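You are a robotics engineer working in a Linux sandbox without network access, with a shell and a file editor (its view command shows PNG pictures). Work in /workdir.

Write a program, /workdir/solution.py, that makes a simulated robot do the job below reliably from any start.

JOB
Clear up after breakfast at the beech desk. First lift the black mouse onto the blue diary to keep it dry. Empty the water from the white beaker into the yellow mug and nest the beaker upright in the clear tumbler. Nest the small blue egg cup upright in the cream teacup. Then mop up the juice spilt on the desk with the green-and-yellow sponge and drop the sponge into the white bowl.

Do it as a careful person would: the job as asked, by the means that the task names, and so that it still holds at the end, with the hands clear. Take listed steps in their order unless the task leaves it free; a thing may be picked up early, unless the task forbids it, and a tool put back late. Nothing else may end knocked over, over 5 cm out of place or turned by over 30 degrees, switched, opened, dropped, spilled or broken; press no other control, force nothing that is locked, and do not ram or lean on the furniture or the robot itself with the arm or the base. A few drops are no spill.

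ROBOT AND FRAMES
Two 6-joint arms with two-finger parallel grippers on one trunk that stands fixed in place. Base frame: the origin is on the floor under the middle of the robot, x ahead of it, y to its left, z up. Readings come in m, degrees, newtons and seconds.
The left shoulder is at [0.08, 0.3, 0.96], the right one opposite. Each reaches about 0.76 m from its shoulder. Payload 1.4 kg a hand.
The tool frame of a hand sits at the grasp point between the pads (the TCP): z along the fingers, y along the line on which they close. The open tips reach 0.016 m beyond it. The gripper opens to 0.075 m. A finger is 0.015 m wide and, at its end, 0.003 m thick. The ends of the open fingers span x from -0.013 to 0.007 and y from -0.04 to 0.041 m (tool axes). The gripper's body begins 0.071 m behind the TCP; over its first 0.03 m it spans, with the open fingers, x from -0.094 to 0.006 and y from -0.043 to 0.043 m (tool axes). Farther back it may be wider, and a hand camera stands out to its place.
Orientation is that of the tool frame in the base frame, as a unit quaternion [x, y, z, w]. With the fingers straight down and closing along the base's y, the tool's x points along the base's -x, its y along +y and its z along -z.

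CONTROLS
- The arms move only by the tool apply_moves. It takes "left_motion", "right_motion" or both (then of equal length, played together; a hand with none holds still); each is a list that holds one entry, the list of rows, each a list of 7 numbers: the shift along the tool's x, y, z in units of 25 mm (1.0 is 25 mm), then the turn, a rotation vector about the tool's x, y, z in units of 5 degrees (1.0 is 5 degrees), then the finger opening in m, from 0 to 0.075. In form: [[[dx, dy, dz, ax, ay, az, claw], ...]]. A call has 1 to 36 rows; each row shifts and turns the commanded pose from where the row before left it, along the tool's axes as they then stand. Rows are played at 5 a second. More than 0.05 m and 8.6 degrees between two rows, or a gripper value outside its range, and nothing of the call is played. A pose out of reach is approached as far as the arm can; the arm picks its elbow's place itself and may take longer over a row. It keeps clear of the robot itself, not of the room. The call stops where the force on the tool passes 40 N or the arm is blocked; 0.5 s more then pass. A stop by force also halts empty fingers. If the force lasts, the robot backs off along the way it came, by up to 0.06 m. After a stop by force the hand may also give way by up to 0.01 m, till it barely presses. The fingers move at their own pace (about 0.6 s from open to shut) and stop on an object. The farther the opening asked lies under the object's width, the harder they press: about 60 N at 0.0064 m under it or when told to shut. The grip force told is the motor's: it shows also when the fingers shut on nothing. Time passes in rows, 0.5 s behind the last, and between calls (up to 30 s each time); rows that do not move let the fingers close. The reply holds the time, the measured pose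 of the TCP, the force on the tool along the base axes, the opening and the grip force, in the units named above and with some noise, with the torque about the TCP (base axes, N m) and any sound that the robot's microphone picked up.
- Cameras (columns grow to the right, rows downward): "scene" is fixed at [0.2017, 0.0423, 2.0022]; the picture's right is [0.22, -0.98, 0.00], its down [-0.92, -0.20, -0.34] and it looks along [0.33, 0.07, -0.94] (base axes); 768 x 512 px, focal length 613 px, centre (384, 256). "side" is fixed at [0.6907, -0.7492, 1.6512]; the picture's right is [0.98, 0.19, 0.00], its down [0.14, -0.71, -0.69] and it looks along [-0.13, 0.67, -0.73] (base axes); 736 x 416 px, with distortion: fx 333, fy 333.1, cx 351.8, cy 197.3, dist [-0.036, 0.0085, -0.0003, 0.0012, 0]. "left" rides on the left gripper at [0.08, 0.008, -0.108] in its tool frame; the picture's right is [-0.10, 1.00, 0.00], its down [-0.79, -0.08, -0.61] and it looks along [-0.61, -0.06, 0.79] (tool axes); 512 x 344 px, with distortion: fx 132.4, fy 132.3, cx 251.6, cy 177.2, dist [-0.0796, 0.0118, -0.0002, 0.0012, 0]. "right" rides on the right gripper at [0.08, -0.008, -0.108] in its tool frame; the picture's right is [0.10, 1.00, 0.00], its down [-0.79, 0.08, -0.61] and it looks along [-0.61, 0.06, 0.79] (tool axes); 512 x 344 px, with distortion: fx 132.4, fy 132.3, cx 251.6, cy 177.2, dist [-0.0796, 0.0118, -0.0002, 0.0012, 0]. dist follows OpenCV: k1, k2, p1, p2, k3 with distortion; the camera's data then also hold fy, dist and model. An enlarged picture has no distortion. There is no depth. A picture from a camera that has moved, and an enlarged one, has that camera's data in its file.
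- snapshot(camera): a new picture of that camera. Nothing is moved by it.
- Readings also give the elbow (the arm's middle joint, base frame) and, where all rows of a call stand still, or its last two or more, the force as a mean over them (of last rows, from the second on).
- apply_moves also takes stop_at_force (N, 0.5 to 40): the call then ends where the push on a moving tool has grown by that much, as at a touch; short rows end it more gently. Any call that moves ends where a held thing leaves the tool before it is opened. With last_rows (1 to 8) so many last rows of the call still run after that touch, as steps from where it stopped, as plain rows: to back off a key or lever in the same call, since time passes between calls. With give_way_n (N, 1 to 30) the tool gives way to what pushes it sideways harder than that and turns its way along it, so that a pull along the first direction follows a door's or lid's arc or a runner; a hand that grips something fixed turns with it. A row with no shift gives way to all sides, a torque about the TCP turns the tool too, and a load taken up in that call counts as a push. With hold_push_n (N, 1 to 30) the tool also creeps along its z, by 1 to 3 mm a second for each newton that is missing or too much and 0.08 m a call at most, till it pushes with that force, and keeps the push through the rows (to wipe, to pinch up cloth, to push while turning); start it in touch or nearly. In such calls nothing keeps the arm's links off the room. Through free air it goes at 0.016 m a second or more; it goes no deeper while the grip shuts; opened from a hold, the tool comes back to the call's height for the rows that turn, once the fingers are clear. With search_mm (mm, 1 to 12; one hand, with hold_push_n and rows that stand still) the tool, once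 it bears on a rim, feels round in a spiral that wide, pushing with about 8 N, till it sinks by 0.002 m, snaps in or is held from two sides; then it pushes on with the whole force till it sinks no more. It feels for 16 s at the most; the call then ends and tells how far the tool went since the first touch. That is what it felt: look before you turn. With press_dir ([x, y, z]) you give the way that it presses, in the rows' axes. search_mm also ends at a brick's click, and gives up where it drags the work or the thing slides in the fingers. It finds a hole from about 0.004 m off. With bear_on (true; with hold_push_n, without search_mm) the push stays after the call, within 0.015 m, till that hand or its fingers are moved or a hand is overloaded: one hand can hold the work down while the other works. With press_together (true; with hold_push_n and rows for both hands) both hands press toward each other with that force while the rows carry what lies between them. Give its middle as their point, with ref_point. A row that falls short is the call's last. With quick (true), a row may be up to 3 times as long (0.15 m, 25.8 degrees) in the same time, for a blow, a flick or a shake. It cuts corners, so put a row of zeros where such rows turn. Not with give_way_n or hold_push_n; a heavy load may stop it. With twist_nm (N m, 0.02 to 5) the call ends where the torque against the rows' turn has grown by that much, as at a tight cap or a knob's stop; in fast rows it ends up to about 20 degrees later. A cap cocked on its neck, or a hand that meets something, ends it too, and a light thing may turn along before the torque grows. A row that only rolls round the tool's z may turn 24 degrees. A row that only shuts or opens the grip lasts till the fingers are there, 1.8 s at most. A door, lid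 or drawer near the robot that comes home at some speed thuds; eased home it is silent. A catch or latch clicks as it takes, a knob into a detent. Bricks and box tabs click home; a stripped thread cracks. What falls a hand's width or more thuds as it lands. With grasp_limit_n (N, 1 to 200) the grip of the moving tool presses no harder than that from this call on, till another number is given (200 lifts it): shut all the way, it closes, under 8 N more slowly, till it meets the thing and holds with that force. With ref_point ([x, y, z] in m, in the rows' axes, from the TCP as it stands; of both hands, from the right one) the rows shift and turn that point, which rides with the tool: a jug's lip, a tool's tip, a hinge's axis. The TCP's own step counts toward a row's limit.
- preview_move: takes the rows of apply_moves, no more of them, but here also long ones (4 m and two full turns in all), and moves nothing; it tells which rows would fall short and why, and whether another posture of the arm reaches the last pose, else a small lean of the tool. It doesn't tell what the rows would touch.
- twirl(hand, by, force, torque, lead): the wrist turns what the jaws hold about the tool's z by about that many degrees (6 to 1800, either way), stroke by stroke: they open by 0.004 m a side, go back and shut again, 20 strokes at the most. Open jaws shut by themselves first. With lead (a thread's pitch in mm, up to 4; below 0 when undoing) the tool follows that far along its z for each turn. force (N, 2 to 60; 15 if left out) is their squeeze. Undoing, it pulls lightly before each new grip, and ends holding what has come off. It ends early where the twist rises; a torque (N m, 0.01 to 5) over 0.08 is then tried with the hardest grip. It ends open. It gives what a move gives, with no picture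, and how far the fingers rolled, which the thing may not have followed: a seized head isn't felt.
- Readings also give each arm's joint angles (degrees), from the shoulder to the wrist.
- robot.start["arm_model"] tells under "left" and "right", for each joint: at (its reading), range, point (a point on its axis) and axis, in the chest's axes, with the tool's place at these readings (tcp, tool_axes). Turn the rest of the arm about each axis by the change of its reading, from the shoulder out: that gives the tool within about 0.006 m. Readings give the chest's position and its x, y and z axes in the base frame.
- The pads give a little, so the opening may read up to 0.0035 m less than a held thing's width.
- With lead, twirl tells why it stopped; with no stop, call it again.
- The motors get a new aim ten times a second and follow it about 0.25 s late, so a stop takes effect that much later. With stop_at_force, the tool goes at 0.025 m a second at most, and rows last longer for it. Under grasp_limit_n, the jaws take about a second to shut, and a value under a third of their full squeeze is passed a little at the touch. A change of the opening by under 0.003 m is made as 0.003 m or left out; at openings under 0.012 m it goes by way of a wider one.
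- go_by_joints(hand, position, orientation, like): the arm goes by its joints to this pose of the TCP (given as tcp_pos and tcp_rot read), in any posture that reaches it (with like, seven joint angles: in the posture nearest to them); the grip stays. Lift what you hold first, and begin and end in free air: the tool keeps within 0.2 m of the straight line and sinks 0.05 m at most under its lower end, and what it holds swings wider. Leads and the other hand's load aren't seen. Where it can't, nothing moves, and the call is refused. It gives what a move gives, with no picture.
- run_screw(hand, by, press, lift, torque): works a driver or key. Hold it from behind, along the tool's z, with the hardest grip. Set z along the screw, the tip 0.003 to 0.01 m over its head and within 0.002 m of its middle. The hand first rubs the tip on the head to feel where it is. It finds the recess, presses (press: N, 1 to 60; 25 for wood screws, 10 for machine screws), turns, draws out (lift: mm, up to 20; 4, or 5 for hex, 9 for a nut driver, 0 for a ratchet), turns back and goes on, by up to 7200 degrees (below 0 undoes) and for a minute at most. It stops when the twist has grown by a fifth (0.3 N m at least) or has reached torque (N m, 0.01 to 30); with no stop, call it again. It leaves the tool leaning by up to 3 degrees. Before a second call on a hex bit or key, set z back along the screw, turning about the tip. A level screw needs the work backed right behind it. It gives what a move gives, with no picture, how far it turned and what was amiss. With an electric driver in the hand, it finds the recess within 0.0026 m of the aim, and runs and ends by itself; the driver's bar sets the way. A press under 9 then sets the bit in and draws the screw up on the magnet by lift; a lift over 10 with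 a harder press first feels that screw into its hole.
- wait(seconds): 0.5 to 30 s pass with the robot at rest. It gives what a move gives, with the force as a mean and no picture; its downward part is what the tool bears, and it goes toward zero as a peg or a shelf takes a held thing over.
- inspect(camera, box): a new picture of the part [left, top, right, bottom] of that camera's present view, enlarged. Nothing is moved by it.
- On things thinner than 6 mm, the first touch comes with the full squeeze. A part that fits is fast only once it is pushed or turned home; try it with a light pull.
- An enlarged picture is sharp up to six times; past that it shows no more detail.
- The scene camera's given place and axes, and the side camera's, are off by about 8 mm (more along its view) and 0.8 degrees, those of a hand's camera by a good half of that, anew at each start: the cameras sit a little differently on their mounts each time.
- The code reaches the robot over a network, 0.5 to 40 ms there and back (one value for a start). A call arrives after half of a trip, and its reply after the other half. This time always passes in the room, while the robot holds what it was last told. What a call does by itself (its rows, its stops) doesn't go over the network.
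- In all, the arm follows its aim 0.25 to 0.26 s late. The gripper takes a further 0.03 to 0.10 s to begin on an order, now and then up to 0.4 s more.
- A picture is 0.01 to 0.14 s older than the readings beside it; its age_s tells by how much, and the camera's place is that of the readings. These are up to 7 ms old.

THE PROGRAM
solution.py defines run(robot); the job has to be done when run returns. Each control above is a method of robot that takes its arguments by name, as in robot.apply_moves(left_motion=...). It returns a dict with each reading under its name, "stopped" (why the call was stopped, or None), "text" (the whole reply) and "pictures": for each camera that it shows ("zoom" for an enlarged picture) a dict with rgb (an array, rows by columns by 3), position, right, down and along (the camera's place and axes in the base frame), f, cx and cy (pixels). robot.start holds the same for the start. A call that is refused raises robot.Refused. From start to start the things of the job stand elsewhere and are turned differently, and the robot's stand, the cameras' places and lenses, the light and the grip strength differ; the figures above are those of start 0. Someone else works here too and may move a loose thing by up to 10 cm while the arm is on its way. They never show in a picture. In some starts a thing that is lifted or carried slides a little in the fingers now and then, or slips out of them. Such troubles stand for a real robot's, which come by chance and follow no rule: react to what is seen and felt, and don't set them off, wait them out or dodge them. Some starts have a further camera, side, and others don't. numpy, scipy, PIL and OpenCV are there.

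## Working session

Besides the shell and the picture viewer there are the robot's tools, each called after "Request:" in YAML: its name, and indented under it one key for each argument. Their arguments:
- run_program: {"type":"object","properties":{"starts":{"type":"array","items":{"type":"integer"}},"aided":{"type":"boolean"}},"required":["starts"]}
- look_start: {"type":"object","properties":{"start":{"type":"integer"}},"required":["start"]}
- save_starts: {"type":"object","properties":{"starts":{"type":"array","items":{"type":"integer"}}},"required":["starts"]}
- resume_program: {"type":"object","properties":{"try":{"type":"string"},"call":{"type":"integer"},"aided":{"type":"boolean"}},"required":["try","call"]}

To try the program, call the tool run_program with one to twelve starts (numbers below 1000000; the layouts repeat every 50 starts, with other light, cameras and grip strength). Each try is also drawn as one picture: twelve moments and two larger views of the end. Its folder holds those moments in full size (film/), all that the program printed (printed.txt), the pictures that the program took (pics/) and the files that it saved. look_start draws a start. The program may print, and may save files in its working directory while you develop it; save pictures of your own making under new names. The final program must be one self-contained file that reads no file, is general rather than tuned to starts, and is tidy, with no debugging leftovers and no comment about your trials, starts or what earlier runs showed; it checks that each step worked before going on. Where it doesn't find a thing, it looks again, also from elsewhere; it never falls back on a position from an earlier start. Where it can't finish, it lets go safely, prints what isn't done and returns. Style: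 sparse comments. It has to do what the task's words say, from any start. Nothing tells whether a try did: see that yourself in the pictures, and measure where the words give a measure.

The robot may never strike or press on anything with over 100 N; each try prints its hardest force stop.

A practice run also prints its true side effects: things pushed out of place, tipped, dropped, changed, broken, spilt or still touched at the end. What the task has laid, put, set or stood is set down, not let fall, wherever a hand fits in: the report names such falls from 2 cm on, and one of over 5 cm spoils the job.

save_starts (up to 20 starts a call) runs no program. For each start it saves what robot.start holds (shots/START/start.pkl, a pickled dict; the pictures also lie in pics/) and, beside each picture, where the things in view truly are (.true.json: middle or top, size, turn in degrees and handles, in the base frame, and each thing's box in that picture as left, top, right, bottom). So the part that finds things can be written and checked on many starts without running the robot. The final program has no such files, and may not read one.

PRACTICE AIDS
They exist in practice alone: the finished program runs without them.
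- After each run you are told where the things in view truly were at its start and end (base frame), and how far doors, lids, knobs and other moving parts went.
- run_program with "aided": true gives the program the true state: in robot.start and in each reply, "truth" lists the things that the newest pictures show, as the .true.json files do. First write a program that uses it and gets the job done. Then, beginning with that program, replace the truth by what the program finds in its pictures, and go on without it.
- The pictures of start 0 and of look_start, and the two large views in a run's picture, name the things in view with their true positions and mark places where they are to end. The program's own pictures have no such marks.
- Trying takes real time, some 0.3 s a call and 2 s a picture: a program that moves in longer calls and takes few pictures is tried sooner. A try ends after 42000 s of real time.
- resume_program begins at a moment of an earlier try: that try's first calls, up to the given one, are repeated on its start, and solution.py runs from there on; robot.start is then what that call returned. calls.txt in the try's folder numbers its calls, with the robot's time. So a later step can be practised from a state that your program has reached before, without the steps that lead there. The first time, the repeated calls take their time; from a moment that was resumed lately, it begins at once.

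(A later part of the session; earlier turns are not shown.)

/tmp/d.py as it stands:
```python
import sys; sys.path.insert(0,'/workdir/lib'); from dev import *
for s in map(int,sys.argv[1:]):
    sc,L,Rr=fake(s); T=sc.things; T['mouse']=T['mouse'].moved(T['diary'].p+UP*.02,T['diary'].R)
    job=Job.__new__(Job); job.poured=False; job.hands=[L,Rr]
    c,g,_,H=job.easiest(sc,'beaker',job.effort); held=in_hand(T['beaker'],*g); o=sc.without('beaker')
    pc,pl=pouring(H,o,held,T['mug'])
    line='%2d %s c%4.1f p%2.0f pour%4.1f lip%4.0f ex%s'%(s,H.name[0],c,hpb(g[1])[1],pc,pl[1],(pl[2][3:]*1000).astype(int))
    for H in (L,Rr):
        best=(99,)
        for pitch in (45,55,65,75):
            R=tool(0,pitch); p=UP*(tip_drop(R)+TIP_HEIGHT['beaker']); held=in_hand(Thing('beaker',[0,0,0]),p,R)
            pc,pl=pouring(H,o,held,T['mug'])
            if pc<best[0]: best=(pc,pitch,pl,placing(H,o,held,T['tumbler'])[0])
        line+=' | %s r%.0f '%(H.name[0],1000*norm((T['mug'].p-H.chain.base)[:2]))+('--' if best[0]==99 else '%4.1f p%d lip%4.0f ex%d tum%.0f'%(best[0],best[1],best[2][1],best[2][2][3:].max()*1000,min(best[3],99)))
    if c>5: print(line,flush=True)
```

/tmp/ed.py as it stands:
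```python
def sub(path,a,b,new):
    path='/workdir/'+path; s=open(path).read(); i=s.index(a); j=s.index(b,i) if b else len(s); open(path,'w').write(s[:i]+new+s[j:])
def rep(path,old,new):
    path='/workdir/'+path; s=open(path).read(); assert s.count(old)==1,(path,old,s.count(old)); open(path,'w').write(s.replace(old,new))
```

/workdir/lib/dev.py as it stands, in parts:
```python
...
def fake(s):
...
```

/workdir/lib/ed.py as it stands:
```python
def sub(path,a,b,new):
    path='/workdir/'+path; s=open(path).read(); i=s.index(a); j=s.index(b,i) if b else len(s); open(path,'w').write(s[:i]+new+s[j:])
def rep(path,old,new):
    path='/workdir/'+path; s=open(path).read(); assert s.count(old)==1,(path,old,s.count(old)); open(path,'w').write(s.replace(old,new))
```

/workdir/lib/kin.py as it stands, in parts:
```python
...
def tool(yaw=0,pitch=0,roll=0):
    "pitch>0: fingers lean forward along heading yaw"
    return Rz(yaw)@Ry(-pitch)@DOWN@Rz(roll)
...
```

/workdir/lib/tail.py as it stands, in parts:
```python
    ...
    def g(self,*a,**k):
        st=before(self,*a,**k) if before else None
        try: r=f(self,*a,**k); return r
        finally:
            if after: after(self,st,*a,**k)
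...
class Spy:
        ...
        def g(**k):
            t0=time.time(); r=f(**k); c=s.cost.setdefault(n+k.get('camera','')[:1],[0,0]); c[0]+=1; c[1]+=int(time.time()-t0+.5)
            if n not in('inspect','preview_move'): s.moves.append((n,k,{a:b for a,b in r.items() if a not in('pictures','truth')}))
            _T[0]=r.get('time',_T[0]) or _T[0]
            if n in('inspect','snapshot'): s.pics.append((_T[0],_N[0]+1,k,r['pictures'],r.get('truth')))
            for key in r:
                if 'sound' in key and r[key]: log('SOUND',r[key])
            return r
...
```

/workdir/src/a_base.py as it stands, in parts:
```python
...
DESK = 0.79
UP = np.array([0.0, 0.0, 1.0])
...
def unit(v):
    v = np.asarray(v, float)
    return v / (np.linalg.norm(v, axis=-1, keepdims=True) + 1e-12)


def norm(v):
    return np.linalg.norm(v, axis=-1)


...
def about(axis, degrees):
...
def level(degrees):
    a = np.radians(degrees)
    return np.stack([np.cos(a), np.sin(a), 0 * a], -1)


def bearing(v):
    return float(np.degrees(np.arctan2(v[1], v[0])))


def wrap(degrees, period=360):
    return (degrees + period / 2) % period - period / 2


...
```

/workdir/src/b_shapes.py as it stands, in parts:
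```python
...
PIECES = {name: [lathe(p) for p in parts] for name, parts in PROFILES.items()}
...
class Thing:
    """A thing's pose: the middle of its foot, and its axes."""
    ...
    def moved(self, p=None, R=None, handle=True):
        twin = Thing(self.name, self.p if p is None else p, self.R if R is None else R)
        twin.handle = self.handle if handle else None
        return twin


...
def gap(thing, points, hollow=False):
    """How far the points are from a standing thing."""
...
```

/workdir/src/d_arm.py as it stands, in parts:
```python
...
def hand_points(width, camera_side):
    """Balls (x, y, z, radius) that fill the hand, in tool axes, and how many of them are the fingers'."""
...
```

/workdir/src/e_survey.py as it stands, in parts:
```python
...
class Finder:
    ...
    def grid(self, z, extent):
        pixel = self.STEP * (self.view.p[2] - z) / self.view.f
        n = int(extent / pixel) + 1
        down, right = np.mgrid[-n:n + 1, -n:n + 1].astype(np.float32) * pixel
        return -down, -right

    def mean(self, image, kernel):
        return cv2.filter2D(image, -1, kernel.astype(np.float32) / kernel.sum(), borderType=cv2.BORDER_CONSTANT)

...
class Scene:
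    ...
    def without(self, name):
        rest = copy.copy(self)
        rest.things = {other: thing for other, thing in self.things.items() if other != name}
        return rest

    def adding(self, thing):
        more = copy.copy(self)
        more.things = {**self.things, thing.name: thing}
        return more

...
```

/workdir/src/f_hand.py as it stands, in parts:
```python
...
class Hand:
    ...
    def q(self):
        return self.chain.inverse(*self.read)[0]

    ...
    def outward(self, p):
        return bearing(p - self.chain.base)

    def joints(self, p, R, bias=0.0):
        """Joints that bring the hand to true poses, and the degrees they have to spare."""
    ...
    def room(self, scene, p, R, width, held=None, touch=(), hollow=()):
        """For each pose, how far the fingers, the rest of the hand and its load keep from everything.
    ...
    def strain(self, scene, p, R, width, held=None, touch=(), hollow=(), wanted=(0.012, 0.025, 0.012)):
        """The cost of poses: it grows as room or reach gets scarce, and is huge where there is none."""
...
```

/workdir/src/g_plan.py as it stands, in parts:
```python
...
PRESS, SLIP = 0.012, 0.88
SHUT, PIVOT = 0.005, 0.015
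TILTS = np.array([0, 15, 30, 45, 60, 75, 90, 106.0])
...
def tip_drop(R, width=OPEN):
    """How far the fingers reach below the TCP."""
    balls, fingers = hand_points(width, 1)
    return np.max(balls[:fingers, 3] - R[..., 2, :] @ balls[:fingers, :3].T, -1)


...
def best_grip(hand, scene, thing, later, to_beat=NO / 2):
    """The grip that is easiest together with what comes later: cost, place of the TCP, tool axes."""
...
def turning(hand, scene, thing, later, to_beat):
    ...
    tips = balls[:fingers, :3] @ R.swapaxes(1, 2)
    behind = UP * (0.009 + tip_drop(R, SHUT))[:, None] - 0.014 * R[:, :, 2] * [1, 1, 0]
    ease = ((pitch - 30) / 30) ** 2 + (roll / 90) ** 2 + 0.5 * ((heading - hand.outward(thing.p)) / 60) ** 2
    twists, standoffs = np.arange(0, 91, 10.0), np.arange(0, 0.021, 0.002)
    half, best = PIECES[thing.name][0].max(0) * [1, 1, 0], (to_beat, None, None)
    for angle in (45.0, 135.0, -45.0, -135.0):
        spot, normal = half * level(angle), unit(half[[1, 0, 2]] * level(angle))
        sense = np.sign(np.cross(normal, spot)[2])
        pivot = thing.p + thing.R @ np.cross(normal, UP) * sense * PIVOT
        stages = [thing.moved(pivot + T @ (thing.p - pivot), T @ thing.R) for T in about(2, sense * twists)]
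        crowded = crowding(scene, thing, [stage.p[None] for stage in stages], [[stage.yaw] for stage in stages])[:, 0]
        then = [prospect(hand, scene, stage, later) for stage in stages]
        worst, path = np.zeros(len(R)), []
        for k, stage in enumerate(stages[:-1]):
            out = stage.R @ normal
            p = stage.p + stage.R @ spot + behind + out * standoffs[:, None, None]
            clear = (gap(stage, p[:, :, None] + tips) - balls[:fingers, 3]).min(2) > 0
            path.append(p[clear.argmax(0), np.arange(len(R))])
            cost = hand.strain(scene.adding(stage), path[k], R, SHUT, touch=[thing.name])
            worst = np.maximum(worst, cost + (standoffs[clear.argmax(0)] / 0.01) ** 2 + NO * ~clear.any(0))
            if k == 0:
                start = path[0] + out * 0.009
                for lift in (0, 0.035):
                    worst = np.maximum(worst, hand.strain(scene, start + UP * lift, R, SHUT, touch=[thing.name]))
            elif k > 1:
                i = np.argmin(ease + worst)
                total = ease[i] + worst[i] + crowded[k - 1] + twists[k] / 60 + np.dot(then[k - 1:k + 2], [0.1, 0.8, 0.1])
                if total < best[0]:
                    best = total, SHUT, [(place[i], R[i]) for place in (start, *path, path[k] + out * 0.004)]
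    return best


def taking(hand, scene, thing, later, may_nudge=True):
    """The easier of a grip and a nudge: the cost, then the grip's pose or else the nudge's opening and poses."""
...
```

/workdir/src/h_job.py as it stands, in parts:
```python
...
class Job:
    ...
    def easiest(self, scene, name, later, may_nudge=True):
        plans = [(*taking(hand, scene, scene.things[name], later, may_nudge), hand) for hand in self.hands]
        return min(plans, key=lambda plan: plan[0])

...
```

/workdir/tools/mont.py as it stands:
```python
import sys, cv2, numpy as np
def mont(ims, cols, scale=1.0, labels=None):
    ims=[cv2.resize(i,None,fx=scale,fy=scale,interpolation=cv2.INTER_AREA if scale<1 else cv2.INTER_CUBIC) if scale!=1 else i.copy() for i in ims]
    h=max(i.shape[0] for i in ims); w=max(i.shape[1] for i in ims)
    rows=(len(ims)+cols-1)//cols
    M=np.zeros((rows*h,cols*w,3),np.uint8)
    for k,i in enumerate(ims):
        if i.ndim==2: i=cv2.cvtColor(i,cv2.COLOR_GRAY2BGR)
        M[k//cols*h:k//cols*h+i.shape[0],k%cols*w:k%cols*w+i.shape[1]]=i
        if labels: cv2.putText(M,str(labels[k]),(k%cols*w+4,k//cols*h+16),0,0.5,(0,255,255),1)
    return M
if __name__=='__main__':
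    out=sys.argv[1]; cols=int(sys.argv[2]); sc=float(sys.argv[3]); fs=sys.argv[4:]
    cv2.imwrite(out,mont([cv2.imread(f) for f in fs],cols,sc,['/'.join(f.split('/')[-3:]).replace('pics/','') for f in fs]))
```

```bash
cd /workdir && cat src/b_shapes.py; cat src/e_survey.py
```

```text
# ---------------------------------------------------------------- the things

def lathe(profile, n=72):
    ring = level(np.arange(n) * 360 / n)
    return np.concatenate([ring * r + UP * z for r, z in profile])


def slab(length, width, low, high, corner=0.0):
    arcs = [level(np.linspace(a, a + 90, 5)) * corner
            + np.sign(level(a + 45.0)) * [length / 2 - corner, width / 2 - corner, 0]
            for a in (0, 90, 180, 270)]
    edge = np.concatenate([np.r_[arc, np.linspace(arc[-1], after[0], 12)[1:-1]]
                           for arc, after in zip(arcs, arcs[1:] + arcs[:1])])
    return np.concatenate([edge + UP * z for z in (low, high)])


def pebble(length, width, middle, half_height):
    a = np.radians(np.linspace(-60, 88, 17))
    return lathe(zip(np.cos(a), middle + half_height * np.sin(a))) * [length / 2, width / 2, 1]


def fingertip(side):
    levels = [(0.016, -0.002, 0.0018), (0.015, -0.006, 0.0025), (0.012, -0.0102, 0.0032), (0.006, -0.0165, 0.0042),
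              (0.0, -0.021, 0.0052), (-0.008, -0.027, 0.007)]
    return np.array([point for z, far, thick in levels
                     for point in ([0.0045, 0, z], [0.0045, side * thick, z], [far, 0, z])])


PROFILES = {
    "beaker": [[(0.0268, 0.0), (0.0278, 0.003), (0.0322, 0.089), (0.0315, 0.09)]],
    "mug": [[(0.0355, 0.0), (0.0385, 0.006), (0.0395, 0.094), (0.0383, 0.095)]],
    "tumbler": [[(0.034, 0.0), (0.0398, 0.092)]],
    "egg cup": [[(0.012, 0.024), (0.018, 0.03), (0.0228, 0.04), (0.0248, 0.061), (0.0244, 0.062)],
                [(0.0208, 0.0), (0.02, 0.003), (0.0093, 0.012)]],
    "teacup": [[(0.0222, 0.0), (0.0315, 0.012), (0.0398, 0.028), (0.0424, 0.045), (0.0438, 0.061), (0.0428, 0.062)]],
    "bowl": [[(0.036, 0.0), (0.053, 0.016), (0.0655, 0.035), (0.0728, 0.052), (0.075, 0.067), (0.0738, 0.068)]],
}
PIECES = {name: [lathe(p) for p in parts] for name, parts in PROFILES.items()}
PIECES["mouse"] = [pebble(0.112, 0.065, 0.02, 0.019)]
PIECES["diary"] = [slab(0.21, 0.0992, 0.0, 0.02, 0.001)]
PIECES["sponge"] = [slab(0.093, 0.063, 0.0, 0.032, 0.007)]
PIECES["spot"] = [np.zeros((1, 3))]
PIECES["finger-"], PIECES["finger+"] = [fingertip(-1)], [fingertip(1)]
TUMBLER_RIM = 0.0385
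WALL = 0.003
HANDLE = {"mug": 0.078, "teacup": 0.07}
HUE = {"beaker": "white", "mug": "yellow", "tumbler": None, "egg cup": "blue", "teacup": "white", "bowl": "white",
       "mouse": "black", "diary": "blue", "sponge": "green", "finger-": "black", "finger+": "black"}
COLOUR = {**HUE, "mug": "yellow cup", "egg cup": "blue cup", "sponge": "foam"}


class Thing:
    """A thing's pose: the middle of its foot, and its axes."""

    def __init__(self, name, p, R=None):
        self.name = name
        self.p = np.array(p, float)
        self.R = np.eye(3) if R is None else np.array(R)
        self.height = max(piece[:, 2].max() for piece in PIECES[name])
        self.radius = max(norm(piece[:, :2]).max() for piece in PIECES[name])
        self.handle = None

    @property
    def yaw(self):
        return bearing(self.R[:, 0])

    @property
    def top(self):
        return self.p + self.R[:, 2] * self.height

    def pieces(self):
        return [piece @ self.R.T + self.p for piece in PIECES[self.name]]

    def handle_piece(self):
        if self.handle is None:
            return []
        corners = [[x, y, z] for x in (0.03, HANDLE[self.name]) for y in (-0.007, 0.007) for z in (0.015, self.height - 0.005)]
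        return [corners @ about(2, self.handle).T + self.p]

    def moved(self, p=None, R=None, handle=True):
        twin = Thing(self.name, self.p if p is None else p, self.R if R is None else R)
        twin.handle = self.handle if handle else None
        return twin


def outside(*excess):
    """Distance from a block, given how far a point lies beyond each pair of its faces."""
    excess = np.stack(np.broadcast_arrays(*excess))
    return np.sqrt(np.sum(np.maximum(excess, 0) ** 2, 0)) + np.minimum(excess.max(0), 0)


def gap(thing, points, hollow=False):
    """How far the points are from a standing thing."""
    x, y, z = np.moveaxis((points - thing.p) @ thing.R, -1, 0)
    above = z - thing.height
    if thing.name not in PROFILES:
        a, b = PIECES[thing.name][0].max(0)[:2]
        if thing.name != "mouse":
            return outside(np.abs(x) - a, np.abs(y) - b, above)
        half = np.array([a, b, thing.height / 2])
        scaled = np.stack([x, y, np.maximum(z - half[2], 0)], -1) / half
        return norm(scaled) * (norm(scaled) - 1) / (norm(scaled / half) + 1e-9)
    radii, heights = np.array(PROFILES[thing.name][0]).T
    beyond = np.hypot(x, y) - (thing.radius if thing.name == "egg cup" else np.interp(z, heights, radii))
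    distance = outside(np.abs(beyond + WALL / 2) - WALL / 2 if hollow else beyond, above)
    if thing.handle is not None:
        x, y, _ = np.moveaxis((points - thing.p) @ about(2, thing.handle), -1, 0)
        reach = (HANDLE[thing.name] - thing.radius) / 2
        distance = np.minimum(distance, outside(np.abs(x - thing.radius - reach) - reach, np.abs(y) - 0.007, above + 0.005))
    return distance


# ---------------------------------------------------------------- the desk from above

AREA = np.array([[0.9, 0.84, DESK], [0.36, -0.84, DESK]])
NAMES = ("diary", "bowl", "teacup", "mug", "tumbler", "beaker", "egg cup", "mouse", "sponge")
CUPS = NAMES[1:7]
CLUTTER_HEIGHT = 0.04
FAR = 0.85


def flattened(view, lift=0.0, pixel=0.001):
    """A view redrawn as if its camera looked straight down on the desk."""
    place = view.p + UP * lift
    f = (place[2] - DESK) / pixel
    size = tuple(np.round((AREA[0] - AREA[1])[1::-1] / pixel).astype(int))
    centre = (AREA[0] - place)[1::-1] / pixel
    rays = view.R.T @ np.array([[0, -1, centre[1]], [-1, 0, centre[0]], [0, 0, -f]])
    warp = np.array([[view.f, 0, view.centre[0]], [0, view.f, view.centre[1]], [0, 0, 1]]) @ rays
    shown = cv2.blur(np.pad(1 - view.hidden[3:-3, 3:-3], 3), (5, 5))
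    rgb, shown = (cv2.warpPerspective(image, warp, size, flags=cv2.INTER_LINEAR | cv2.WARP_INVERSE_MAP)
                  for image in (view.raw, shown))
    ahead = rays[2, 0] * np.arange(size[0]) + rays[2, 1] * np.arange(size[1])[:, None] + rays[2, 2] > 0
    picture = dict(rgb=rgb, f=f, cx=centre[0] + 0.5, cy=centre[1] + 0.5, position=place,
                   right=[0, -1, 0], down=[-1, 0, 0], along=[0, 0, -1])
    return picture, (shown * ahead).astype(np.float32)


def plan_view(views, lift=0.0):
    """Views from one place joined into one that looks straight down; later ones lie on top of the first."""
    joined, shown = flattened(views[0], lift)
    for view in views[1:]:
        picture, weight = flattened(view, lift)
        if weight.sum() > 100:
            rgb, weight = picture["rgb"], weight[..., None]
            gain = (joined["rgb"] * weight).sum((0, 1)) / (rgb * weight).sum((0, 1))
            joined["rgb"] += (np.minimum(rgb * gain, 255) - joined["rgb"]) * weight
    view = View(joined)
    view.hidden[shown < 0.5] = 1
    return view


def peaks(score, count, apart):
    score, found = score.copy(), []
    for _ in range(count):
        _, value, _, at = cv2.minMaxLoc(score)
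        found.append((value, at))
        cv2.circle(score, at, apart, -1, -1)
    return found


class Finder:
    """Looks for things in a plan view."""

    STEP = 2

    def __init__(self, view):
        self.view = view
        small = self.shrink(view.rgb)
        dx, dy = (cv2.Sobel(small, -1, *order) / 4 / (0.5 * norm(small)[..., None] + 40) for order in ((1, 0), (0, 1)))
        strength = (dx * dx + dy * dy).sum(-1) + 0.07 ** 2
        self.edges = (dx * dx - dy * dy).sum(-1) / strength, 2 * (dx * dy).sum(-1) / strength
        self.like = {name: self.shrink(like * (1 - view.hidden)) for name, like in view.like.items()}

    def shrink(self, image):
        return cv2.resize(image, None, fx=1 / self.STEP, fy=1 / self.STEP, interpolation=cv2.INTER_AREA)

    def grid(self, z, extent):
        pixel = self.STEP * (self.view.p[2] - z) / self.view.f
        n = int(extent / pixel) + 1
        down, right = np.mgrid[-n:n + 1, -n:n + 1].astype(np.float32) * pixel
        return -down, -right

    def mean(self, image, kernel):
        return cv2.filter2D(image, -1, kernel.astype(np.float32) / kernel.sum(), borderType=cv2.BORDER_CONSTANT)

    def place(self, at, z, foot):
        return self.view.on_plane((np.array(at) + 0.5) * self.STEP - 0.5, z) * [1, 1, 0] + UP * foot

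    def cups(self, name, foot):
        cup = Thing(name, UP * foot)
        x, y = self.grid(cup.top[2], cup.radius + 0.02)
        r = np.hypot(x, y) + 1e-6
        ring = np.exp(-0.5 * ((r - cup.radius + 0.001) / 0.0015) ** 2)
        kernels = (y * y - x * x) / r ** 2, 2 * x * y / r ** 2
        score = sum(cv2.filter2D(e, -1, (ring * k / ring.sum()).astype(np.float32)) for e, k in zip(self.edges, kernels))
        if name != "tumbler":
            score *= ramp(self.mean(self.like["white"], r < cup.radius - 0.003), 0.0, 0.4)
        if name in ("mug", "egg cup"):
            coloured = ramp(self.mean(self.like[HUE[name]], r < cup.radius + 0.015), -0.01, 0.05)
            # Seen from right above, a cup shows none of its colour.
            score *= np.maximum(coloured, 0.7 * ramp(score, 0.72, 0.84))
        return [(value, Thing(name, self.place(at, cup.top[2], foot))) for value, at in peaks(score, 5, 12) if value > 0.12]

    def blocks(self, name, foot):
        half = PIECES[name][0].max(0)
        z = foot + half[2] * (0.5 if name == "mouse" else 1)
        x, y = self.grid(z, norm(half[:2]) + 0.01)
        scores, yaws = [], np.arange(0, 180, 7.5 if name == "diary" else 15)
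        for yaw in yaws:
            c, s, _ = level(yaw)
            a, b = np.abs(c * x + s * y), np.abs(c * y - s * x)
            inner, outer = ((np.hypot if name == "mouse" else np.maximum)(a / (half[0] + m), b / (half[1] + m)) < 1
                            for m in (0, 0.009))
            kernel = inner / inner.sum() - (outer & ~inner) / (outer & ~inner).sum()
            scores.append(cv2.filter2D(self.like[HUE[name]], -1, kernel.astype(np.float32)))
        best = np.argmax(scores, 0)
        return [(value, Thing(name, self.place(at, z, foot), about(2, yaws[best[at[::-1]]])))
                for value, at in peaks(np.max(scores, 0), 3, 25) if value > 0.2]

    def tries(self, name, foot=DESK):
        return (self.cups if name in CUPS else self.blocks)(name, foot)

    def confirm(self, thing, others=()):
        """Fits the thing to the picture and tells how well it lies there."""
        yaw = 0 if thing.name in CUPS else 0.2
        fit(self.view, [thing, *others], {thing.name: [0.01, 0.01, 0, 0, 0, yaw]}, reaches=(9, 6, 4, 3), only=thing.name)
        share, size = agreement(self.view, [thing, *others], thing.name).get(thing.name, (0, 0))
        return share * min(1, size / 20)

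    def find(self, name, others, to_beat=0.0):
        """The likeliest place of a thing that stands on the desk, apart from the others."""
        found = [(self.confirm(thing, others) + 0.3 * value, thing) for value, thing in self.tries(name)
                 if value > to_beat and all(gap(other, thing.p + UP * 0.01) > 0.012 for other in others)]
        score, thing = max(found, key=lambda pair: pair[0], default=(0, None))
        return thing if score > 0.62 else None

    def guest(self, name, host):
        """How plainly the thing stands on or in its host, and the thing there."""
        for value, thing in self.tries(name, host.p[2] + FLOOR[host.name]) if host else ():
            x, y, _ = np.abs((thing.p - host.p) @ host.R)
            inside = x < 0.08 and y < 0.035 if host.name == "diary" else np.hypot(x, y) < host.radius - 0.6 * thing.radius
            if inside and value > 0.3:
                return value, thing
        return 0.0, None

    def handle(self, cup, things):
        angles = np.arange(0, 360, 4.0)
        points = cup.p + level(angles)[:, None] * (cup.radius + np.linspace(0.008, 0.022, 5))[:, None]
        bodies = self.covered([thing.moved(handle=False) for thing in things], 2)
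        like = self.view.like[HUE[cup.name]] * (1 - bodies) + 0.25 * bodies
        score = sum(sample(like, self.view.project(points + UP * cup.height * part)).mean(1) for part in (0.4, 0.6, 0.8))
        beside = np.maximum(np.roll(score, 6), np.roll(score, -6))
        return float(angles[np.argmax(score + np.roll(score, 1) + np.roll(score, -1) - 2 * beside)])

    def covered(self, things, margin):
        mask = np.zeros_like(self.view.hidden)
        for thing in things:
            for piece in thing.pieces() + thing.handle_piece():
                paint(self.view, mask, piece)
        return cv2.dilate(mask, disc(margin))

    def height_error(self, things):
        """By how much the camera is higher than given, from the sizes of the things."""
        rows = []
        for name, (P, g, offset, plain) in measure(self.view, things, 4).items():
            if name in ("diary", "bowl", "teacup", "mug", "beaker"):
                lever = np.sum(g * (P - P.mean(0)) * [1, 1, 0], 1)
                shifts = np.c_[g[:, :2]] * np.sqrt(plain)[:, None]
                both = np.c_[lever, offset] * np.sqrt(plain)[:, None]
                rows.append(both - shifts @ np.linalg.lstsq(shifts, both, rcond=None)[0])
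        lever, offset = np.concatenate(rows + [[[100.0, 0.0]]]).T
        return -float(lever @ offset / (lever @ lever)) * (self.view.p[2] - DESK)

    def front_edge(self):
        """A point of the desk's front edge, and the level direction from it onto the desk."""
        x, heading = (grid.ravel() for grid in np.meshgrid(np.arange(AREA[1, 0], 0.62, 0.001), np.arange(-10, 10, 0.25)))
        middle, inward = np.c_[x, 0 * x, DESK + 0 * x], level(heading)
        points = middle[:, None] + np.cross(UP, inward)[:, None] * np.linspace(-0.55, 0.6, 24)[:, None]
        step = self.view.like["wood"] * np.log(self.view.rgb[..., 1] + 20)
        inside, beyond = (sample(step, self.view.project(points + inward[:, None] * d)) for d in (0.002, -0.002))
        k = np.argmax((inside - beyond).mean(1))
        return middle[k], inward[k]

    def on_desk(self, edge, margin):
        down, right = np.indices(self.view.hidden.shape)
        return (self.view.on_plane(np.dstack([right, down]), DESK) - edge[0]) @ edge[1] > margin

    def clutter(self, things, edge):
        """Distance from whatever else stands on the desk."""
        other = (self.view.like["wood"] < 0.3) & (self.covered(things, 9) < 0.5) & self.on_desk(edge, 0.03)
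        other = cv2.morphologyEx((other & (self.view.hidden < 0.5)).astype(np.uint8), cv2.MORPH_OPEN, disc(5))
        return cv2.distanceTransform(1 - other, cv2.DIST_L2, 5) * (self.view.p[2] - DESK) / self.view.f

    def wet(self, things, edge):
        """Patches of the desk within a grey line, as a liquid has at its rim: their points, and how like a puddle each is."""
        bare = (self.view.like["wood"] > 0.3) & (self.covered(things, 3) < 0.5) & self.on_desk(edge, 0.002)
        bare = cv2.morphologyEx((bare & (self.view.hidden < 0.5)).astype(np.uint8), cv2.MORPH_CLOSE, disc(1))
        inner = cv2.erode(bare, disc(3)) > 0
        if not inner.any():
            return []
        depth = cv2.GaussianBlur(np.log((self.view.rgb[..., 0] + 4) / (self.view.rgb[..., 2] + 4)), (0, 0), 0.9)
        line = cv2.morphologyEx(depth, cv2.MORPH_BLACKHAT, disc(5)) * inner
        grain = max(np.percentile(line[inner], 85), 0.012)
        count, labels = cv2.connectedComponents(cv2.dilate((line > 1.8 * grain).astype(np.uint8), disc(2)))
        patches = []
        for k in np.flatnonzero(np.bincount(labels[line > 3 * grain], minlength=count)[1:] > 8) + 1:
            hull = cv2.convexHull(cv2.findNonZero((labels == k).astype(np.uint8)))
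            patch, likeness = cv2.fillConvexPoly(np.zeros_like(bare), hull, 1), 0.0
            inward = cv2.distanceTransform(patch, cv2.DIST_L2, 3)
            rim, core = inner & (inward > 1) & (inward < 5), inner & (inward > 12)
            around = inner & (cv2.dilate(patch, np.ones((21, 21))) > patch)
            if rim.any() and core.any() and around.any():
                lined = np.mean(labels[rim] > 0) - 2 * np.mean(labels[core] > 0)
                likeness = lined * ramp(np.median(depth[core]) - np.median(depth[around]), 0.01, 0.05)
            patches.append((self.desk_points(patch), likeness))
        return patches

    def desk_points(self, mask):
        down, right = np.nonzero(mask[::3, ::3])
        return self.view.on_plane(3 * np.c_[right, down], DESK)

    def puddle(self, patches, things):
        """The patch that is most like a puddle, with what things may hide of it."""
        scores = [likeness * min(len(points), 700) * (points[:, 0].mean() < 0.78) for points, likeness in patches]
        if max(scores, default=0) < 100:
            return None
        middle = patches[np.argmax(scores)][0].mean(0)
        points = np.concatenate([points for points, _ in patches if norm(points.mean(0) - middle) < 0.06])
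        middle, radius = cv2.minEnclosingCircle(points[:, :2].astype(np.float32))
        hidden = self.desk_points(self.covered(things, 6))
        hidden = hidden[norm(hidden[:, :2] - middle) < radius]
        for thing in things:
            hidden = hidden[gap(thing, hidden) > 0.008]
        mask = np.zeros_like(self.view.hidden)
        paint(self.view, mask, np.r_[points, hidden])
        return self.desk_points(mask)


class Scene:
    """What stands where."""

    def __init__(self):
        self.things = {}
        self.hosts = {}
        self.view = self.edge = self.clutter = None

    def without(self, name):
        rest = copy.copy(self)
        rest.things = {other: thing for other, thing in self.things.items() if other != name}
        return rest

    def adding(self, thing):
        more = copy.copy(self)
        more.things = {**self.things, thing.name: thing}
        return more

    def clutter_gap(self, points):
        flat = points.reshape(-1, 3) * [1, 1, 0] + UP * DESK
        right, down = np.clip(np.round(self.view.project(flat)), 0, self.view.size - 1).astype(int).T
        return outside(self.clutter[down, right].reshape(points.shape[:-1]) - 0.001, points[..., 2] - DESK - CLUTTER_HEIGHT)

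    def gaps(self, points, skip=(), hollow=()):
        """How far the points are from everything but the desk top."""
        least = np.minimum(self.clutter_gap(points), FAR - points[..., 0])
        for name, thing in self.things.items():
            if name not in skip:
                near = norm(points - thing.p) < thing.radius + thing.height + 0.06
                if near.any():
                    least[near] = np.minimum(least[near], gap(thing, points[near], name in hollow))
        return least

    def desk_gaps(self, points):
        return outside(points[..., 2] - DESK, (self.edge[0] - points) @ self.edge[1])
```

```bash
cd /workdir && export OMP_NUM_THREADS=1 && cat > /tmp/fitpush.py <<'EOF'
import sys; sys.path.insert(0,'/workdir/lib')
from dev import *
D=[((683,-257,101),(691,-244,142),9,(646.9,-309.5,814.4),(-101,0,37.5)),
((694,-358,119),(693,-364,146),6,(696,-293.1,813.9),(-5.2,45,0)),
((631,-320,81),(638,-338,34),10,(594,-267.9,815.5),(51.9,21,-31.8)),
((725,-176,96),(740,-167,135),7,(683.7,-231.6,814.8),(76.4,26.6,-37.8)),
((740,-167,135),(745,-164,115),5,(672.2,-166.2,814.9),(18.9,40.9,20.7)),
((720,-174,94),(708,-154,35),10,(755.3,-227.5,812.7),(-15.1,40.9,48.6)),
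((672,-279,95),(687,-296,43),10,(624,-235.6,815.5),(55.9,21,-31.8)),
((681,-268,91),(697,-251,149),11,(634.3,-313.5,814),(-31.5,48.5,23.4)),
((697,-251,149),(697,-246,166),6,(708,-309.1,813.9),(-42.2,33.1,43.4)),
((625,-404,84),(635,-395,134),9,(573.3,-448.3,814.7),(4.5,37.5,0))]
balls,fingers=hand_points(SHUT,-1); standoffs=np.arange(0,0.021,0.002)
def plan(thing,R,angle,k,PIV=0.015,slide=0):
    tips=balls[:fingers,:3]@R.T; behind=UP*(0.009+tip_drop(R,SHUT))-0.014*R[:,2]*[1,1,0]
    half=PIECES['mouse'][0].max(0)*[1,1,0]
    spot,normal=half*level(angle),unit(half[[1,0,2]]*level(angle)); sense=np.sign(np.cross(normal,spot)[2])
    pivot=thing.p+thing.R@np.cross(normal,UP)*sense*PIV; path=[]; st=[]
    for T in about(2,sense*np.arange(k+1)*10.):
        stage=thing.moved(pivot+T@(thing.p-pivot),T@thing.R); out=stage.R@normal
        p=stage.p+stage.R@spot+behind+out*standoffs[:,None]
        clear=(gap(stage,p[:,None]+tips)-balls[:fingers,3]).min(1)>0; path.append(p[clear.argmax()]); st.append(stage)
        if len(path)==1: start=path[0]+out*0.009
    return [start,*path],st,tips
def sim(thing,path,tips,c,mu,grow=0):
    t=thing.moved()
    pts=np.concatenate([np.linspace(a,b,8,endpoint=False) for a,b in zip(path,path[1:])]+[path[-1:]])
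    for a,b in zip(pts,pts[1:]):
        P=b+tips; g=gap(t,P)-balls[:fingers,3]-grow; i=g.argmin()
        if g[i]>0: continue
        e=1e-4; gr=np.array([(gap(t,P[i]+e*d)-gap(t,P[i]-e*d))/2/e for d in np.eye(3)[:2]]); h=norm(gr); n=-gr/h; pen=-g[i]/h
        r=(P[i]-t.p)[:2]+n*balls[i,3]; rp=np.array([-r[1],r[0]]); M=np.eye(2)+np.outer(rp,rp)/c**2
        v=(b-a)[:2]; tt=np.array([-n[1],n[0]]); f=np.linalg.solve(M,n*pen+tt*(v@tt)*min(1,pen/max(v@n,1e-6)))
        if abs(f@tt)>mu*(f@n): f=n+tt*mu*np.sign(f@tt); f*=pen/(n@M@f)
        t=t.moved(t.p+np.r_[f,0],about(2,np.degrees(rp@f/c**2))@t.R)
    return t
C=[]
for a,b,n,s,h in D:
    th=Thing('mouse',[a[0]/1e3,a[1]/1e3,DESK],about(2,a[2])); R=tool(*map(float,h))
    an=min((45.,135.,-45.,-135.),key=lambda an:norm(plan(th,R,an,0)[0][0]-np.array(s)/1e3))
    path,st,tips=plan(th,R,an,n-3); C.append((th,path,tips,b,R,an,n-3))
    T=about(2,wrap(b[2]-a[2],180))[:2,:2]; pv=np.linalg.solve(np.eye(2)-T,np.array(b[:2])-T@a[:2])-a[:2]; pv=th.R[:2,:2].T@pv*np.sign(level(an)[:2])
    print(an,'%.1f'%(1000*norm(path[0]-np.array(s)/1e3)),'plan',(st[-1].p-th.p)[:2]*1000,10*(n-3),'real',np.array(b[:2])-a[:2],wrap(b[2]-a[2],180),'pivot',pv)
if __name__=='__main__':
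  for c in (0.02,0.026,0.032):
    for mu in (0.15,0.4,0.8):
      for grow in (0,-0.002):
        E=np.array([[*(t.p[:2]*1000-b[:2]),wrap(t.yaw-b[2],180)*np.sign(wrap(b[2]-th.yaw,180))] for th,path,tips,b,*_ in C for t in [sim(th,path,tips,c,mu,grow)]])
        print(c,mu,grow,'rms',np.sqrt((E**2).mean(0)),E[:,2].round())
EOF
python3 /tmp/fitpush.py
```

```text
135.0 0.2 plan [ 4.852 14.194] 60 real [ 8 13] 41.0 pivot [-19.436   9.857]
-45.0 0.4 plan [-2.123 -7.469] 30 real [-1 -6] 27.0 pivot [-10.261   8.028]
45.0 0.5 plan [  4.706 -16.551] 70 real [  7 -18] -47.0 pivot [-19.53  14.32]
135.0 0.4 plan [5.718 8.519] 40 real [15  9] 39.0 pivot [-26.083   2.495]
45.0 0.2 plan [5.191 0.442] 20 real [5 3] -20.0 pivot [-16.748   1.182]
-135.0 0.3 plan [-8.308 15.069] 70 real [-12  20] -59.0 pivot [-19.74   13.084]
45.0 0.4 plan [  8.57  -14.921] 70 real [ 15 -17] -52.0 pivot [-22.921  11.971]
135.0 0.8 plan [ 6.237 18.247] 80 real [16 17] 58.0 pivot [-23.057   6.933]
135.0 0.4 plan [-1.895  7.53 ] 30 real [0 5] 17.0 pivot [-15.626   6.473]
135.0 0.8 plan [ 8.789 12.155] 60 real [10  9] 50.0 pivot [-14.653   6.216]
0.02 0.15 0 rms [ 3.371  2.534 14.529] [19.  1. 23.  1. -1. 11. 20. 22. 13.  9.]
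0.02 0.15 -0.002 rms [ 3.927  2.81  12.099] [16. -3. 19. -2. -5.  7. 17. 19.  9.  6.]
0.02 0.4 0 rms [ 2.876  3.337 18.42 ] [23.  4. 27.  4. -0. 17. 24. 28. 14. 14.]
0.02 0.4 -0.002 rms [ 3.287  3.894 15.778] [20.  0. 24.  1. -3. 13. 21. 25. 11. 10.]
0.02 0.8 0 rms [ 2.814  3.84  20.345] [25.  6. 30.  4.  0. 21. 25. 31. 15. 17.]
0.02 0.8 -0.002 rms [ 3.102  4.534 17.892] [23.  2. 27.  2. -3. 17. 23. 29. 12. 13.]
0.026 0.15 0 rms [2.638 3.507 7.295] [ 8. -5. 12. -7. -5. -1.  9. 10.  7. -0.]
0.026 0.15 -0.002 rms [2.39  2.839 6.782] [ 5. -8.  9. -9. -8. -5.  6.  7.  4. -4.]
0.026 0.4 0 rms [ 3.928  2.557 11.192] [15. -1. 19. -2. -3.  7. 14. 17. 10.  7.]
0.026 0.4 -0.002 rms [3.386 2.302 9.467] [12. -4. 16. -5. -6.  4. 12. 14.  7.  3.]
0.026 0.8 0 rms [ 4.624  2.678 12.993] [17.  2. 21. -1. -2. 12. 15. 19. 12. 10.]
0.026 0.8 -0.002 rms [ 4.118  2.706 11.116] [15. -1. 18. -3. -5.  8. 14. 17.  9.  7.]
0.032 0.15 0 rms [4.892 6.126 7.536] [ -2.  -9.   2. -13.  -8. -12.  -1.  -2.   2.  -9.]
0.032 0.15 -0.002 rms [3.591 5.421 9.893] [ -4. -12.  -1. -15. -11. -16.  -4.  -5.  -0. -13.]
0.032 0.4 0 rms [7.728 3.892 5.896] [ 6. -6. 10. -8. -6. -3.  4.  5.  6. -1.]
0.032 0.4 -0.002 rms [6.678 3.118 6.368] [  3.  -9.   7. -11.  -9.  -5.   2.   3.   3.  -4.]
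0.032 0.8 0 rms [8.937 3.458 6.527] [10. -2. 11. -6. -4.  2.  6.  7.  8.  2.]
0.032 0.8 -0.002 rms [7.974 2.814 5.971] [ 7. -5.  9. -8. -7. -1.  4.  6.  5. -1.]
```

```bash
cd /workdir && export OMP_NUM_THREADS=1 && python3 - <<'EOF'
import sys; sys.path.insert(0,'/workdir/lib')
from ed import *
f='src/g_plan.py'
rep(f,"SHUT, PIVOT = 0.005, 0.015","SHUT, PIVOT = 0.005, np.array([-0.022, 0.007, 0])")
rep(f,"pivot = thing.p + thing.R @ np.cross(normal, UP) * sense * PIVOT","pivot = thing.p + thing.R @ (PIVOT * np.sign(spot))")
rep(f,"""                total = ease[i] + worst[i] + crowded[k - 1] + twists[k] / 60 + np.dot(then[k - 1:k + 2], [0.1, 0.8, 0.1])
""","""                total = ease[i] + worst[i] + crowded[k - 1] + twists[k] / 60
                total += np.interp(twists[k] * np.array([0.75, 0.88, 1]), twists, then).mean()
""")
rep(f,"for k, stage in enumerate(stages[:-1]):","for k, stage in enumerate(stages):")
EOF
python3 - <<'EOF'
import sys; sys.path.insert(0,'/workdir/lib')
from dev import *
sc,L,Rr=fake(2); job=Job.__new__(Job); job.poured=False; job.worst_pour=12; job.hands=[L,Rr]
m=sc.things['mouse']; print(m.p,m.yaw)
for d,y in [((0,0),0),((6,8),40),((10,8),40),((15,9),39),((15,9),50),((20,12),19),((-12,20),-59)]:
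    t=m.moved(m.p+np.r_[d,0]/1e3,about(2,y)@m.R); print(d,y,[round(best_grip(H,sc.adding(t),t,job.effort)[0],1) for H in (L,Rr)],round(best_grip(Rr,sc.without('egg cup').adding(t),t,job.effort)[0],1))
EOF
seq 0 39 | xargs -P 2 -n 5 python3 tools/plan_all.py | sort -n
```

```text
[ 0.706 -0.203  0.79 ] 96.00000000000001
(0, 0) 0 [500.0, 500.0] 500.0
(6, 8) 40 [500.0, 500.0] 500.0
(10, 8) 40 [500.0, 500.0] 500.0
(15, 9) 39 [500.0, 500.0] 500.0
(15, 9) 50 [500.0, 500.0] 500.0
(20, 12) 19 [500.0, 500.0] 500.0
(-12, 20) -59 [500.0, 8.2] 8.2
0  | spo l  4.8 N o56 p55 tw 45 d98 9s
1  | mou r 10.4 N o5 p38 tw 60 d77 h-15 roll90 out-40 [no egg: r  5.5 N o5 p52 tw 70 d92 h-30 roll30 out25] | spo l 17.4 N o56 p60 tw 60 d63 15s
2  | mou r 45.6 N o5 p38 tw 20 d29 h0 roll-60 out-50 [no egg: r 14.2 N o5 p60 tw 90 d115 h15 roll60 out30] | spo l 12.9 N o56 p60 tw-30 d106 12s
4  | spo l 11.0 N o30 p55 tw  0 d76 12s
6  | bea r  7.9 p70 b0 pour0.0 lip-45 | spo l  3.5 N o56 p50 tw 45 d68 8s
7  | spo l 13.0 N o56 p35 tw 45 d68 9s
9  | mou r  4.5 N o5 p45 tw 80 d98 h30 roll-30 out-43 11s
10  | mou r  5.3 N o5 p45 tw 30 d45 h0 roll0 out-4 | bea l 29.6 p65 b0 pour42.8 lip-90 | spo l  5.7 N o30 p55 tw  0 d100 9s
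11  | mou r  4.3 N o5 p38 tw 70 d86 h0 roll-60 out-38 | spo l  1.2 N o56 p45 tw-30 d18 11s
13  | spo l  1.8 N o56 p40 tw-60 d21 6s
14  | mou r  3.6 N o5 p38 tw 30 d43 h-15 roll30 out22 | spo l  6.6 N o56 p50 tw-60 d102 14s
15  | mou r  5.1 N o5 p38 tw 30 d42 h30 roll30 out-52 | bea l  8.1 p70 b0 pour2.2 lip60 | spo l  2.7 N o56 p50 tw-30 d76 7s
17  | bea l 16.7 p75 b0 pour7.9 lip68 | spo l  6.3 N o56 p55 tw-30 d76 6s
18  | spo l  4.8 N o56 p50 tw 60 d96 5s
20  | spo l  1.6 N o56 p45 tw-45 d 6 9s
22  | mou r  4.3 N o5 p45 tw 20 d29 h45 roll90 out-57 9s
23  | mou r 45.8 N o5 p52 tw 20 d28 h45 roll-30 out-40 [no egg: r  9.0 N o5 p60 tw 80 d104 h15 roll60 out26] | spo l 26.5 N o56 p60 tw 45 d110 12s
26  | mou r  5.0 N o5 p38 tw 60 d81 h0 roll-60 out20 | spo l  3.1 N o56 p50 tw 45 d68 13s
28  | spo l  3.0 N o56 p45 tw-45 d66 9s
30  | mou r  2.5 N o5 p45 tw 50 d66 h-0 roll-0 out-34 | spo l  5.2 N o56 p50 tw 60 d103 17s
31  | mou r  3.2 N o5 p30 tw 30 d43 h15 roll-30 out-43 | bea l 11.1 p75 b0 pour2.5 lip-60 | spo l  2.5 N o56 p50 tw-45 d38 9s
35  | mou r  3.7 N o5 p38 tw 60 d82 h15 roll-30 out30 12s
37  | mou r  4.1 N o5 p45 tw 70 d94 h15 roll30 out36 | bea r  9.6 p75 b0 pour0.5 lip52 | spo l  3.6 N o56 p50 tw 45 d111 11s
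39  | mou r  9.8 N o5 p45 tw 80 d110 h15 roll-60 out36 | bea r 12.0 p60 b0 pour5.7 lip68 | spo l  5.0 N o56 p55 tw 60 d96 13s
```

```bash
cd /workdir && export OMP_NUM_THREADS=1 && cat > /tmp/sens.py <<'EOF'
import sys; sys.path.insert(0,'/workdir/lib')
from dev import *
s=int(sys.argv[1])
sc,L,Rr=fake(s); job=Job.__new__(Job); job.poured=False; job.worst_pour=12; job.hands=[L,Rr]
m=sc.things['mouse']
for dx in (0.01,0,-0.01,-0.02):
    Rr.offsets.mean[0]=dx; line='%d dx %.0f'%(s,dx*1000)
    for scn in (sc,sc.without('egg cup')):
        c,g,nu=taking(Rr,scn,m,job.effort)
        line+=' | %.1f'%c
        if nu:
            ps=nu[1]; R=ps[0][1]; rooms=Rr.room(scn,np.array([p for p,_ in ps]),np.array([R]*len(ps)),SHUT,touch=['mouse'])
            line+=' tw%d out%.0f lean%.0f h%.0f spare%.1f rooms%s'%(10*(len(ps)-3),1000*(ps[0][0]-m.p)@level(Rr.outward(m.p)),np.degrees(np.arccos(-R[2,2])),bearing(R[:,2])-Rr.outward(m.p),Rr.joints(np.array([p for p,_ in ps]),R)[1].min(),(rooms.min(1)[:2]*1000).round())
    print(line,'egg %.1f'%job.easiest(sc,'egg cup',lambda *_:0)[0],flush=True)
EOF
echo 2 23 1 39 | xargs -P 2 -n 1 python3 /tmp/sens.py | sort -s -n -k1,1
```

```text
1 dx 10 | 8.0 tw60 out-40 lean38 h-15 spare5.0 rooms[ 6. 13.] | 4.5 tw70 out27 lean45 h0 spare3.2 rooms[20. 17.] egg 0.0
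1 dx 0 | 10.4 tw60 out-40 lean38 h-15 spare2.8 rooms[ 6. 13.] | 5.5 tw70 out25 lean52 h-30 spare4.3 rooms[19. 10.] egg 0.0
1 dx -10 | 13.0 tw70 out-41 lean45 h-15 spare4.3 rooms[5. 4.] | 6.9 tw70 out29 lean52 h0 spare4.2 rooms[16. 11.] egg 0.1
1 dx -20 | 16.4 tw60 out-41 lean45 h-15 spare4.2 rooms[5. 7.] | 8.4 tw70 out29 lean52 h0 spare2.1 rooms[16. 11.] egg 0.1
2 dx 10 | 45.2 tw30 out-49 lean45 h-15 spare4.1 rooms[12.  8.] | 12.2 tw90 out33 lean52 h15 spare1.1 rooms[11. 12.] egg 0.2
2 dx 0 | 45.6 tw20 out-50 lean38 h0 spare3.6 rooms[16. 12.] | 14.2 tw90 out30 lean60 h15 spare1.7 rooms[3. 8.] egg 0.4
2 dx -10 | 46.2 tw30 out-50 lean52 h-15 spare5.8 rooms[13.  7.] | 43.8 tw30 out-50 lean52 h15 spare7.0 rooms[19. 16.] egg 0.6
2 dx -20 | 46.5 tw20 out-50 lean52 h-15 spare6.3 rooms[11.  8.] | 44.1 tw30 out-50 lean52 h15 spare4.9 rooms[19. 16.] egg 0.7
23 dx 10 | 12.4 tw50 out30 lean52 h15 spare0.7 rooms[17.  9.] | 7.5 tw80 out26 lean60 h15 spare3.8 rooms[19. 19.] egg 0.0
23 dx 0 | 45.8 tw20 out-40 lean52 h45 spare3.7 rooms[10.  7.] | 9.0 tw80 out26 lean60 h15 spare1.7 rooms[19. 19.] egg 0.0
23 dx -10 | 46.3 tw20 out-40 lean52 h45 spare1.6 rooms[10.  7.] | 17.3 tw80 out29 lean60 h15 spare0.0 rooms[12.  1.] egg 0.0
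23 dx -20 | 47.3 tw20 out-52 lean45 h-0 spare2.0 rooms[20.  7.] | 45.6 tw20 out-52 lean45 h15 spare5.2 rooms[19. 17.] egg 0.0
39 dx 10 | 6.0 tw80 out34 lean45 h-15 spare3.0 rooms[20. 13.] | 4.7 tw70 out30 lean45 h0 spare2.7 rooms[20. 27.] egg 0.0
39 dx 0 | 9.8 tw80 out36 lean45 h15 spare3.7 rooms[19.  7.] | 5.4 tw80 out29 lean52 h15 spare3.2 rooms[20. 23.] egg 0.0
39 dx -10 | 10.0 tw90 out36 lean45 h15 spare1.6 rooms[17.  7.] | 6.4 tw80 out30 lean60 h15 spare5.0 rooms[19. 19.] egg 0.0
39 dx -20 | 23.2 tw90 out-45 lean60 h15 spare2.6 rooms[13. -2.] | 7.6 tw80 out30 lean60 h15 spare2.9 rooms[19. 19.] egg 0.0
```

```bash
cd /workdir && export OMP_NUM_THREADS=1 && cat > /tmp/hook.py <<'EOF'
import sys; sys.path.insert(0,'/workdir/lib')
from dev import *
s=int(sys.argv[1])
sc,L,hand=fake(s); sc=sc.without('egg cup'); thing=sc.things['mouse']; print(hand.chain.low,hand.chain.high)
balls,fingers=hand_points(SHUT,-1); standoffs=np.arange(0,0.031,0.001); half=PIECES['mouse'][0].max(0)*[1,1,0]
for dx in (0,-0.015):
  hand.offsets.mean[0]=dx
  for tip in (0.009,0.015):
    for a in (45,35):
      heading,pitch,roll=grid(hand.outward(thing.p)+np.arange(-15,61,7.5),np.arange(40,81,4.),np.arange(-90,91,15))
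      R=tool(heading,pitch)@about(2,roll); tips=balls[:fingers,:3]@R.swapaxes(1,2)
      behind=UP*(tip+tip_drop(R,SHUT))[:,None]-0.014*R[:,:,2]*[1,1,0]
      angle=[g for g in (a,180-a,-a,a-180) if (thing.R@level(float(g)))[0]>0 and (thing.R@level(float(g)))[1]<0][0]
      spot,normal=half*level(float(angle)),unit(half[[1,0,2]]*level(float(angle))); out=thing.R@normal
      p=thing.p+thing.R@spot+behind+out*standoffs[:,None,None]
      g=(gap(thing,p[:,:,None]+tips)-balls[:fingers,3]); clear=g.min(2)>0; so=clear.argmax(0); P=p[so,np.arange(len(R))]
      c=np.maximum(hand.strain(sc,P+out*0.009,R,SHUT,touch=['mouse']),hand.strain(sc,P+out*0.009+UP*0.035,R,SHUT,touch=['mouse']))+(standoffs[so]/0.01)**2
      i=c.argmin(); q,sp=hand.joints(P[i]+out*0.009,R[i]); j=g[so[i],i].argmin()
      print(s,dx,tip,a,'c%.1f'%c[i],'h%.0f p%.0f r%.0f so%d'%(heading[i]-hand.outward(thing.p),pitch[i],roll[i],so[i]),q.round(),sp.round(1),hand.room(sc,P[i:i+1]+out*0.009,R[i:i+1],SHUT,touch=['mouse'])[:2,0]*1000,'contact z %.0f'%((P[i]+tips[i,j]-DESK)[2]*1000))
EOF
python3 /tmp/hook.py 2 > /tmp/o1 & python3 /tmp/hook.py 23 > /tmp/o2; wait; cat /tmp/o1 /tmp/o2
```

```text
[ -80.  -45.    2.  -88.  -88. -118.] [ 80. 118. 175.  88.  88. 118.]
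2 0 0.009 45 c0.0 h38 p60 r-75 so0 [  -2.   67.   62.    2.   40. -104.] 7.4 [19.5   20.682] contact z 22
2 0 0.009 35 c0.2 h8 p48 r-75 so0 [  6.  64.  61.   7.   8. -82.] 7.1 [19.5   17.695] contact z 24
2 0 0.015 45 c0.1 h38 p68 r-75 so0 [ -3.  67.  69. -14.  45. -99.] 10.5 [31.5   18.598] contact z 23
2 0 0.015 35 c0.1 h30 p64 r-90 so0 [  -2.   64.   76.  -17.   36. -111.] 7.5 [31.5   18.361] contact z 22
2 -0.015 0.009 45 c0.3 h38 p64 r-75 so0 [  -3.   71.   58.   -3.   43. -102.] 5.8 [19.5   17.983] contact z 22
2 -0.015 0.009 35 c0.3 h-15 p52 r90 so0 [ 2. 65. 64. -1. -7. 95.] 8.1 [19.5   16.217] contact z 19
2 -0.015 0.015 45 c0.1 h38 p68 r-75 so0 [ -3.  70.  62. -11.  45. -99.] 7.3 [31.5   18.598] contact z 23
2 -0.015 0.015 35 c0.1 h30 p64 r-90 so0 [  -2.   67.   69.  -14.   36. -111.] 7.5 [31.5   18.361] contact z 22
[ -80.  -45.    2.  -88.  -88. -118.] [ 80. 118. 175.  88.  88. 118.]
23 0 0.009 45 c0.0 h38 p60 r-75 so0 [  -1.   68.   61.    2.   40. -104.] 7.0 [19.5   23.173] contact z 22
23 0 0.009 35 c0.0 h22 p48 r-90 so0 [   3.   64.   63.    9.   21. -111.] 7.4 [19.5   26.807] contact z 19
23 0 0.015 45 c0.0 h30 p64 r-75 so0 [  0.  64.  72. -14.  35. -95.] 11.5 [31.5   23.466] contact z 23
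23 0 0.015 35 c0.0 h15 p48 r-90 so0 [   5.   62.   65.    7.   15. -104.] 8.4 [31.5  27.68] contact z 20
23 -0.015 0.009 45 c0.0 h30 p60 r-75 so0 [  1.  69.  60.  -2.  33. -97.] 6.6 [19.5   21.559] contact z 22
23 -0.015 0.009 35 c0.0 h22 p56 r-90 so0 [   2.   66.   66.   -4.   25. -108.] 8.8 [19.5   25.064] contact z 18
23 -0.015 0.015 45 c0.0 h30 p64 r-75 so0 [  0.  68.  64. -10.  35. -95.] 8.3 [31.5   23.466] contact z 23
23 -0.015 0.015 35 c0.0 h15 p52 r-90 so0 [   4.   65.   63.    2.   16. -103.] 7.7 [31.5   26.735] contact z 20
```

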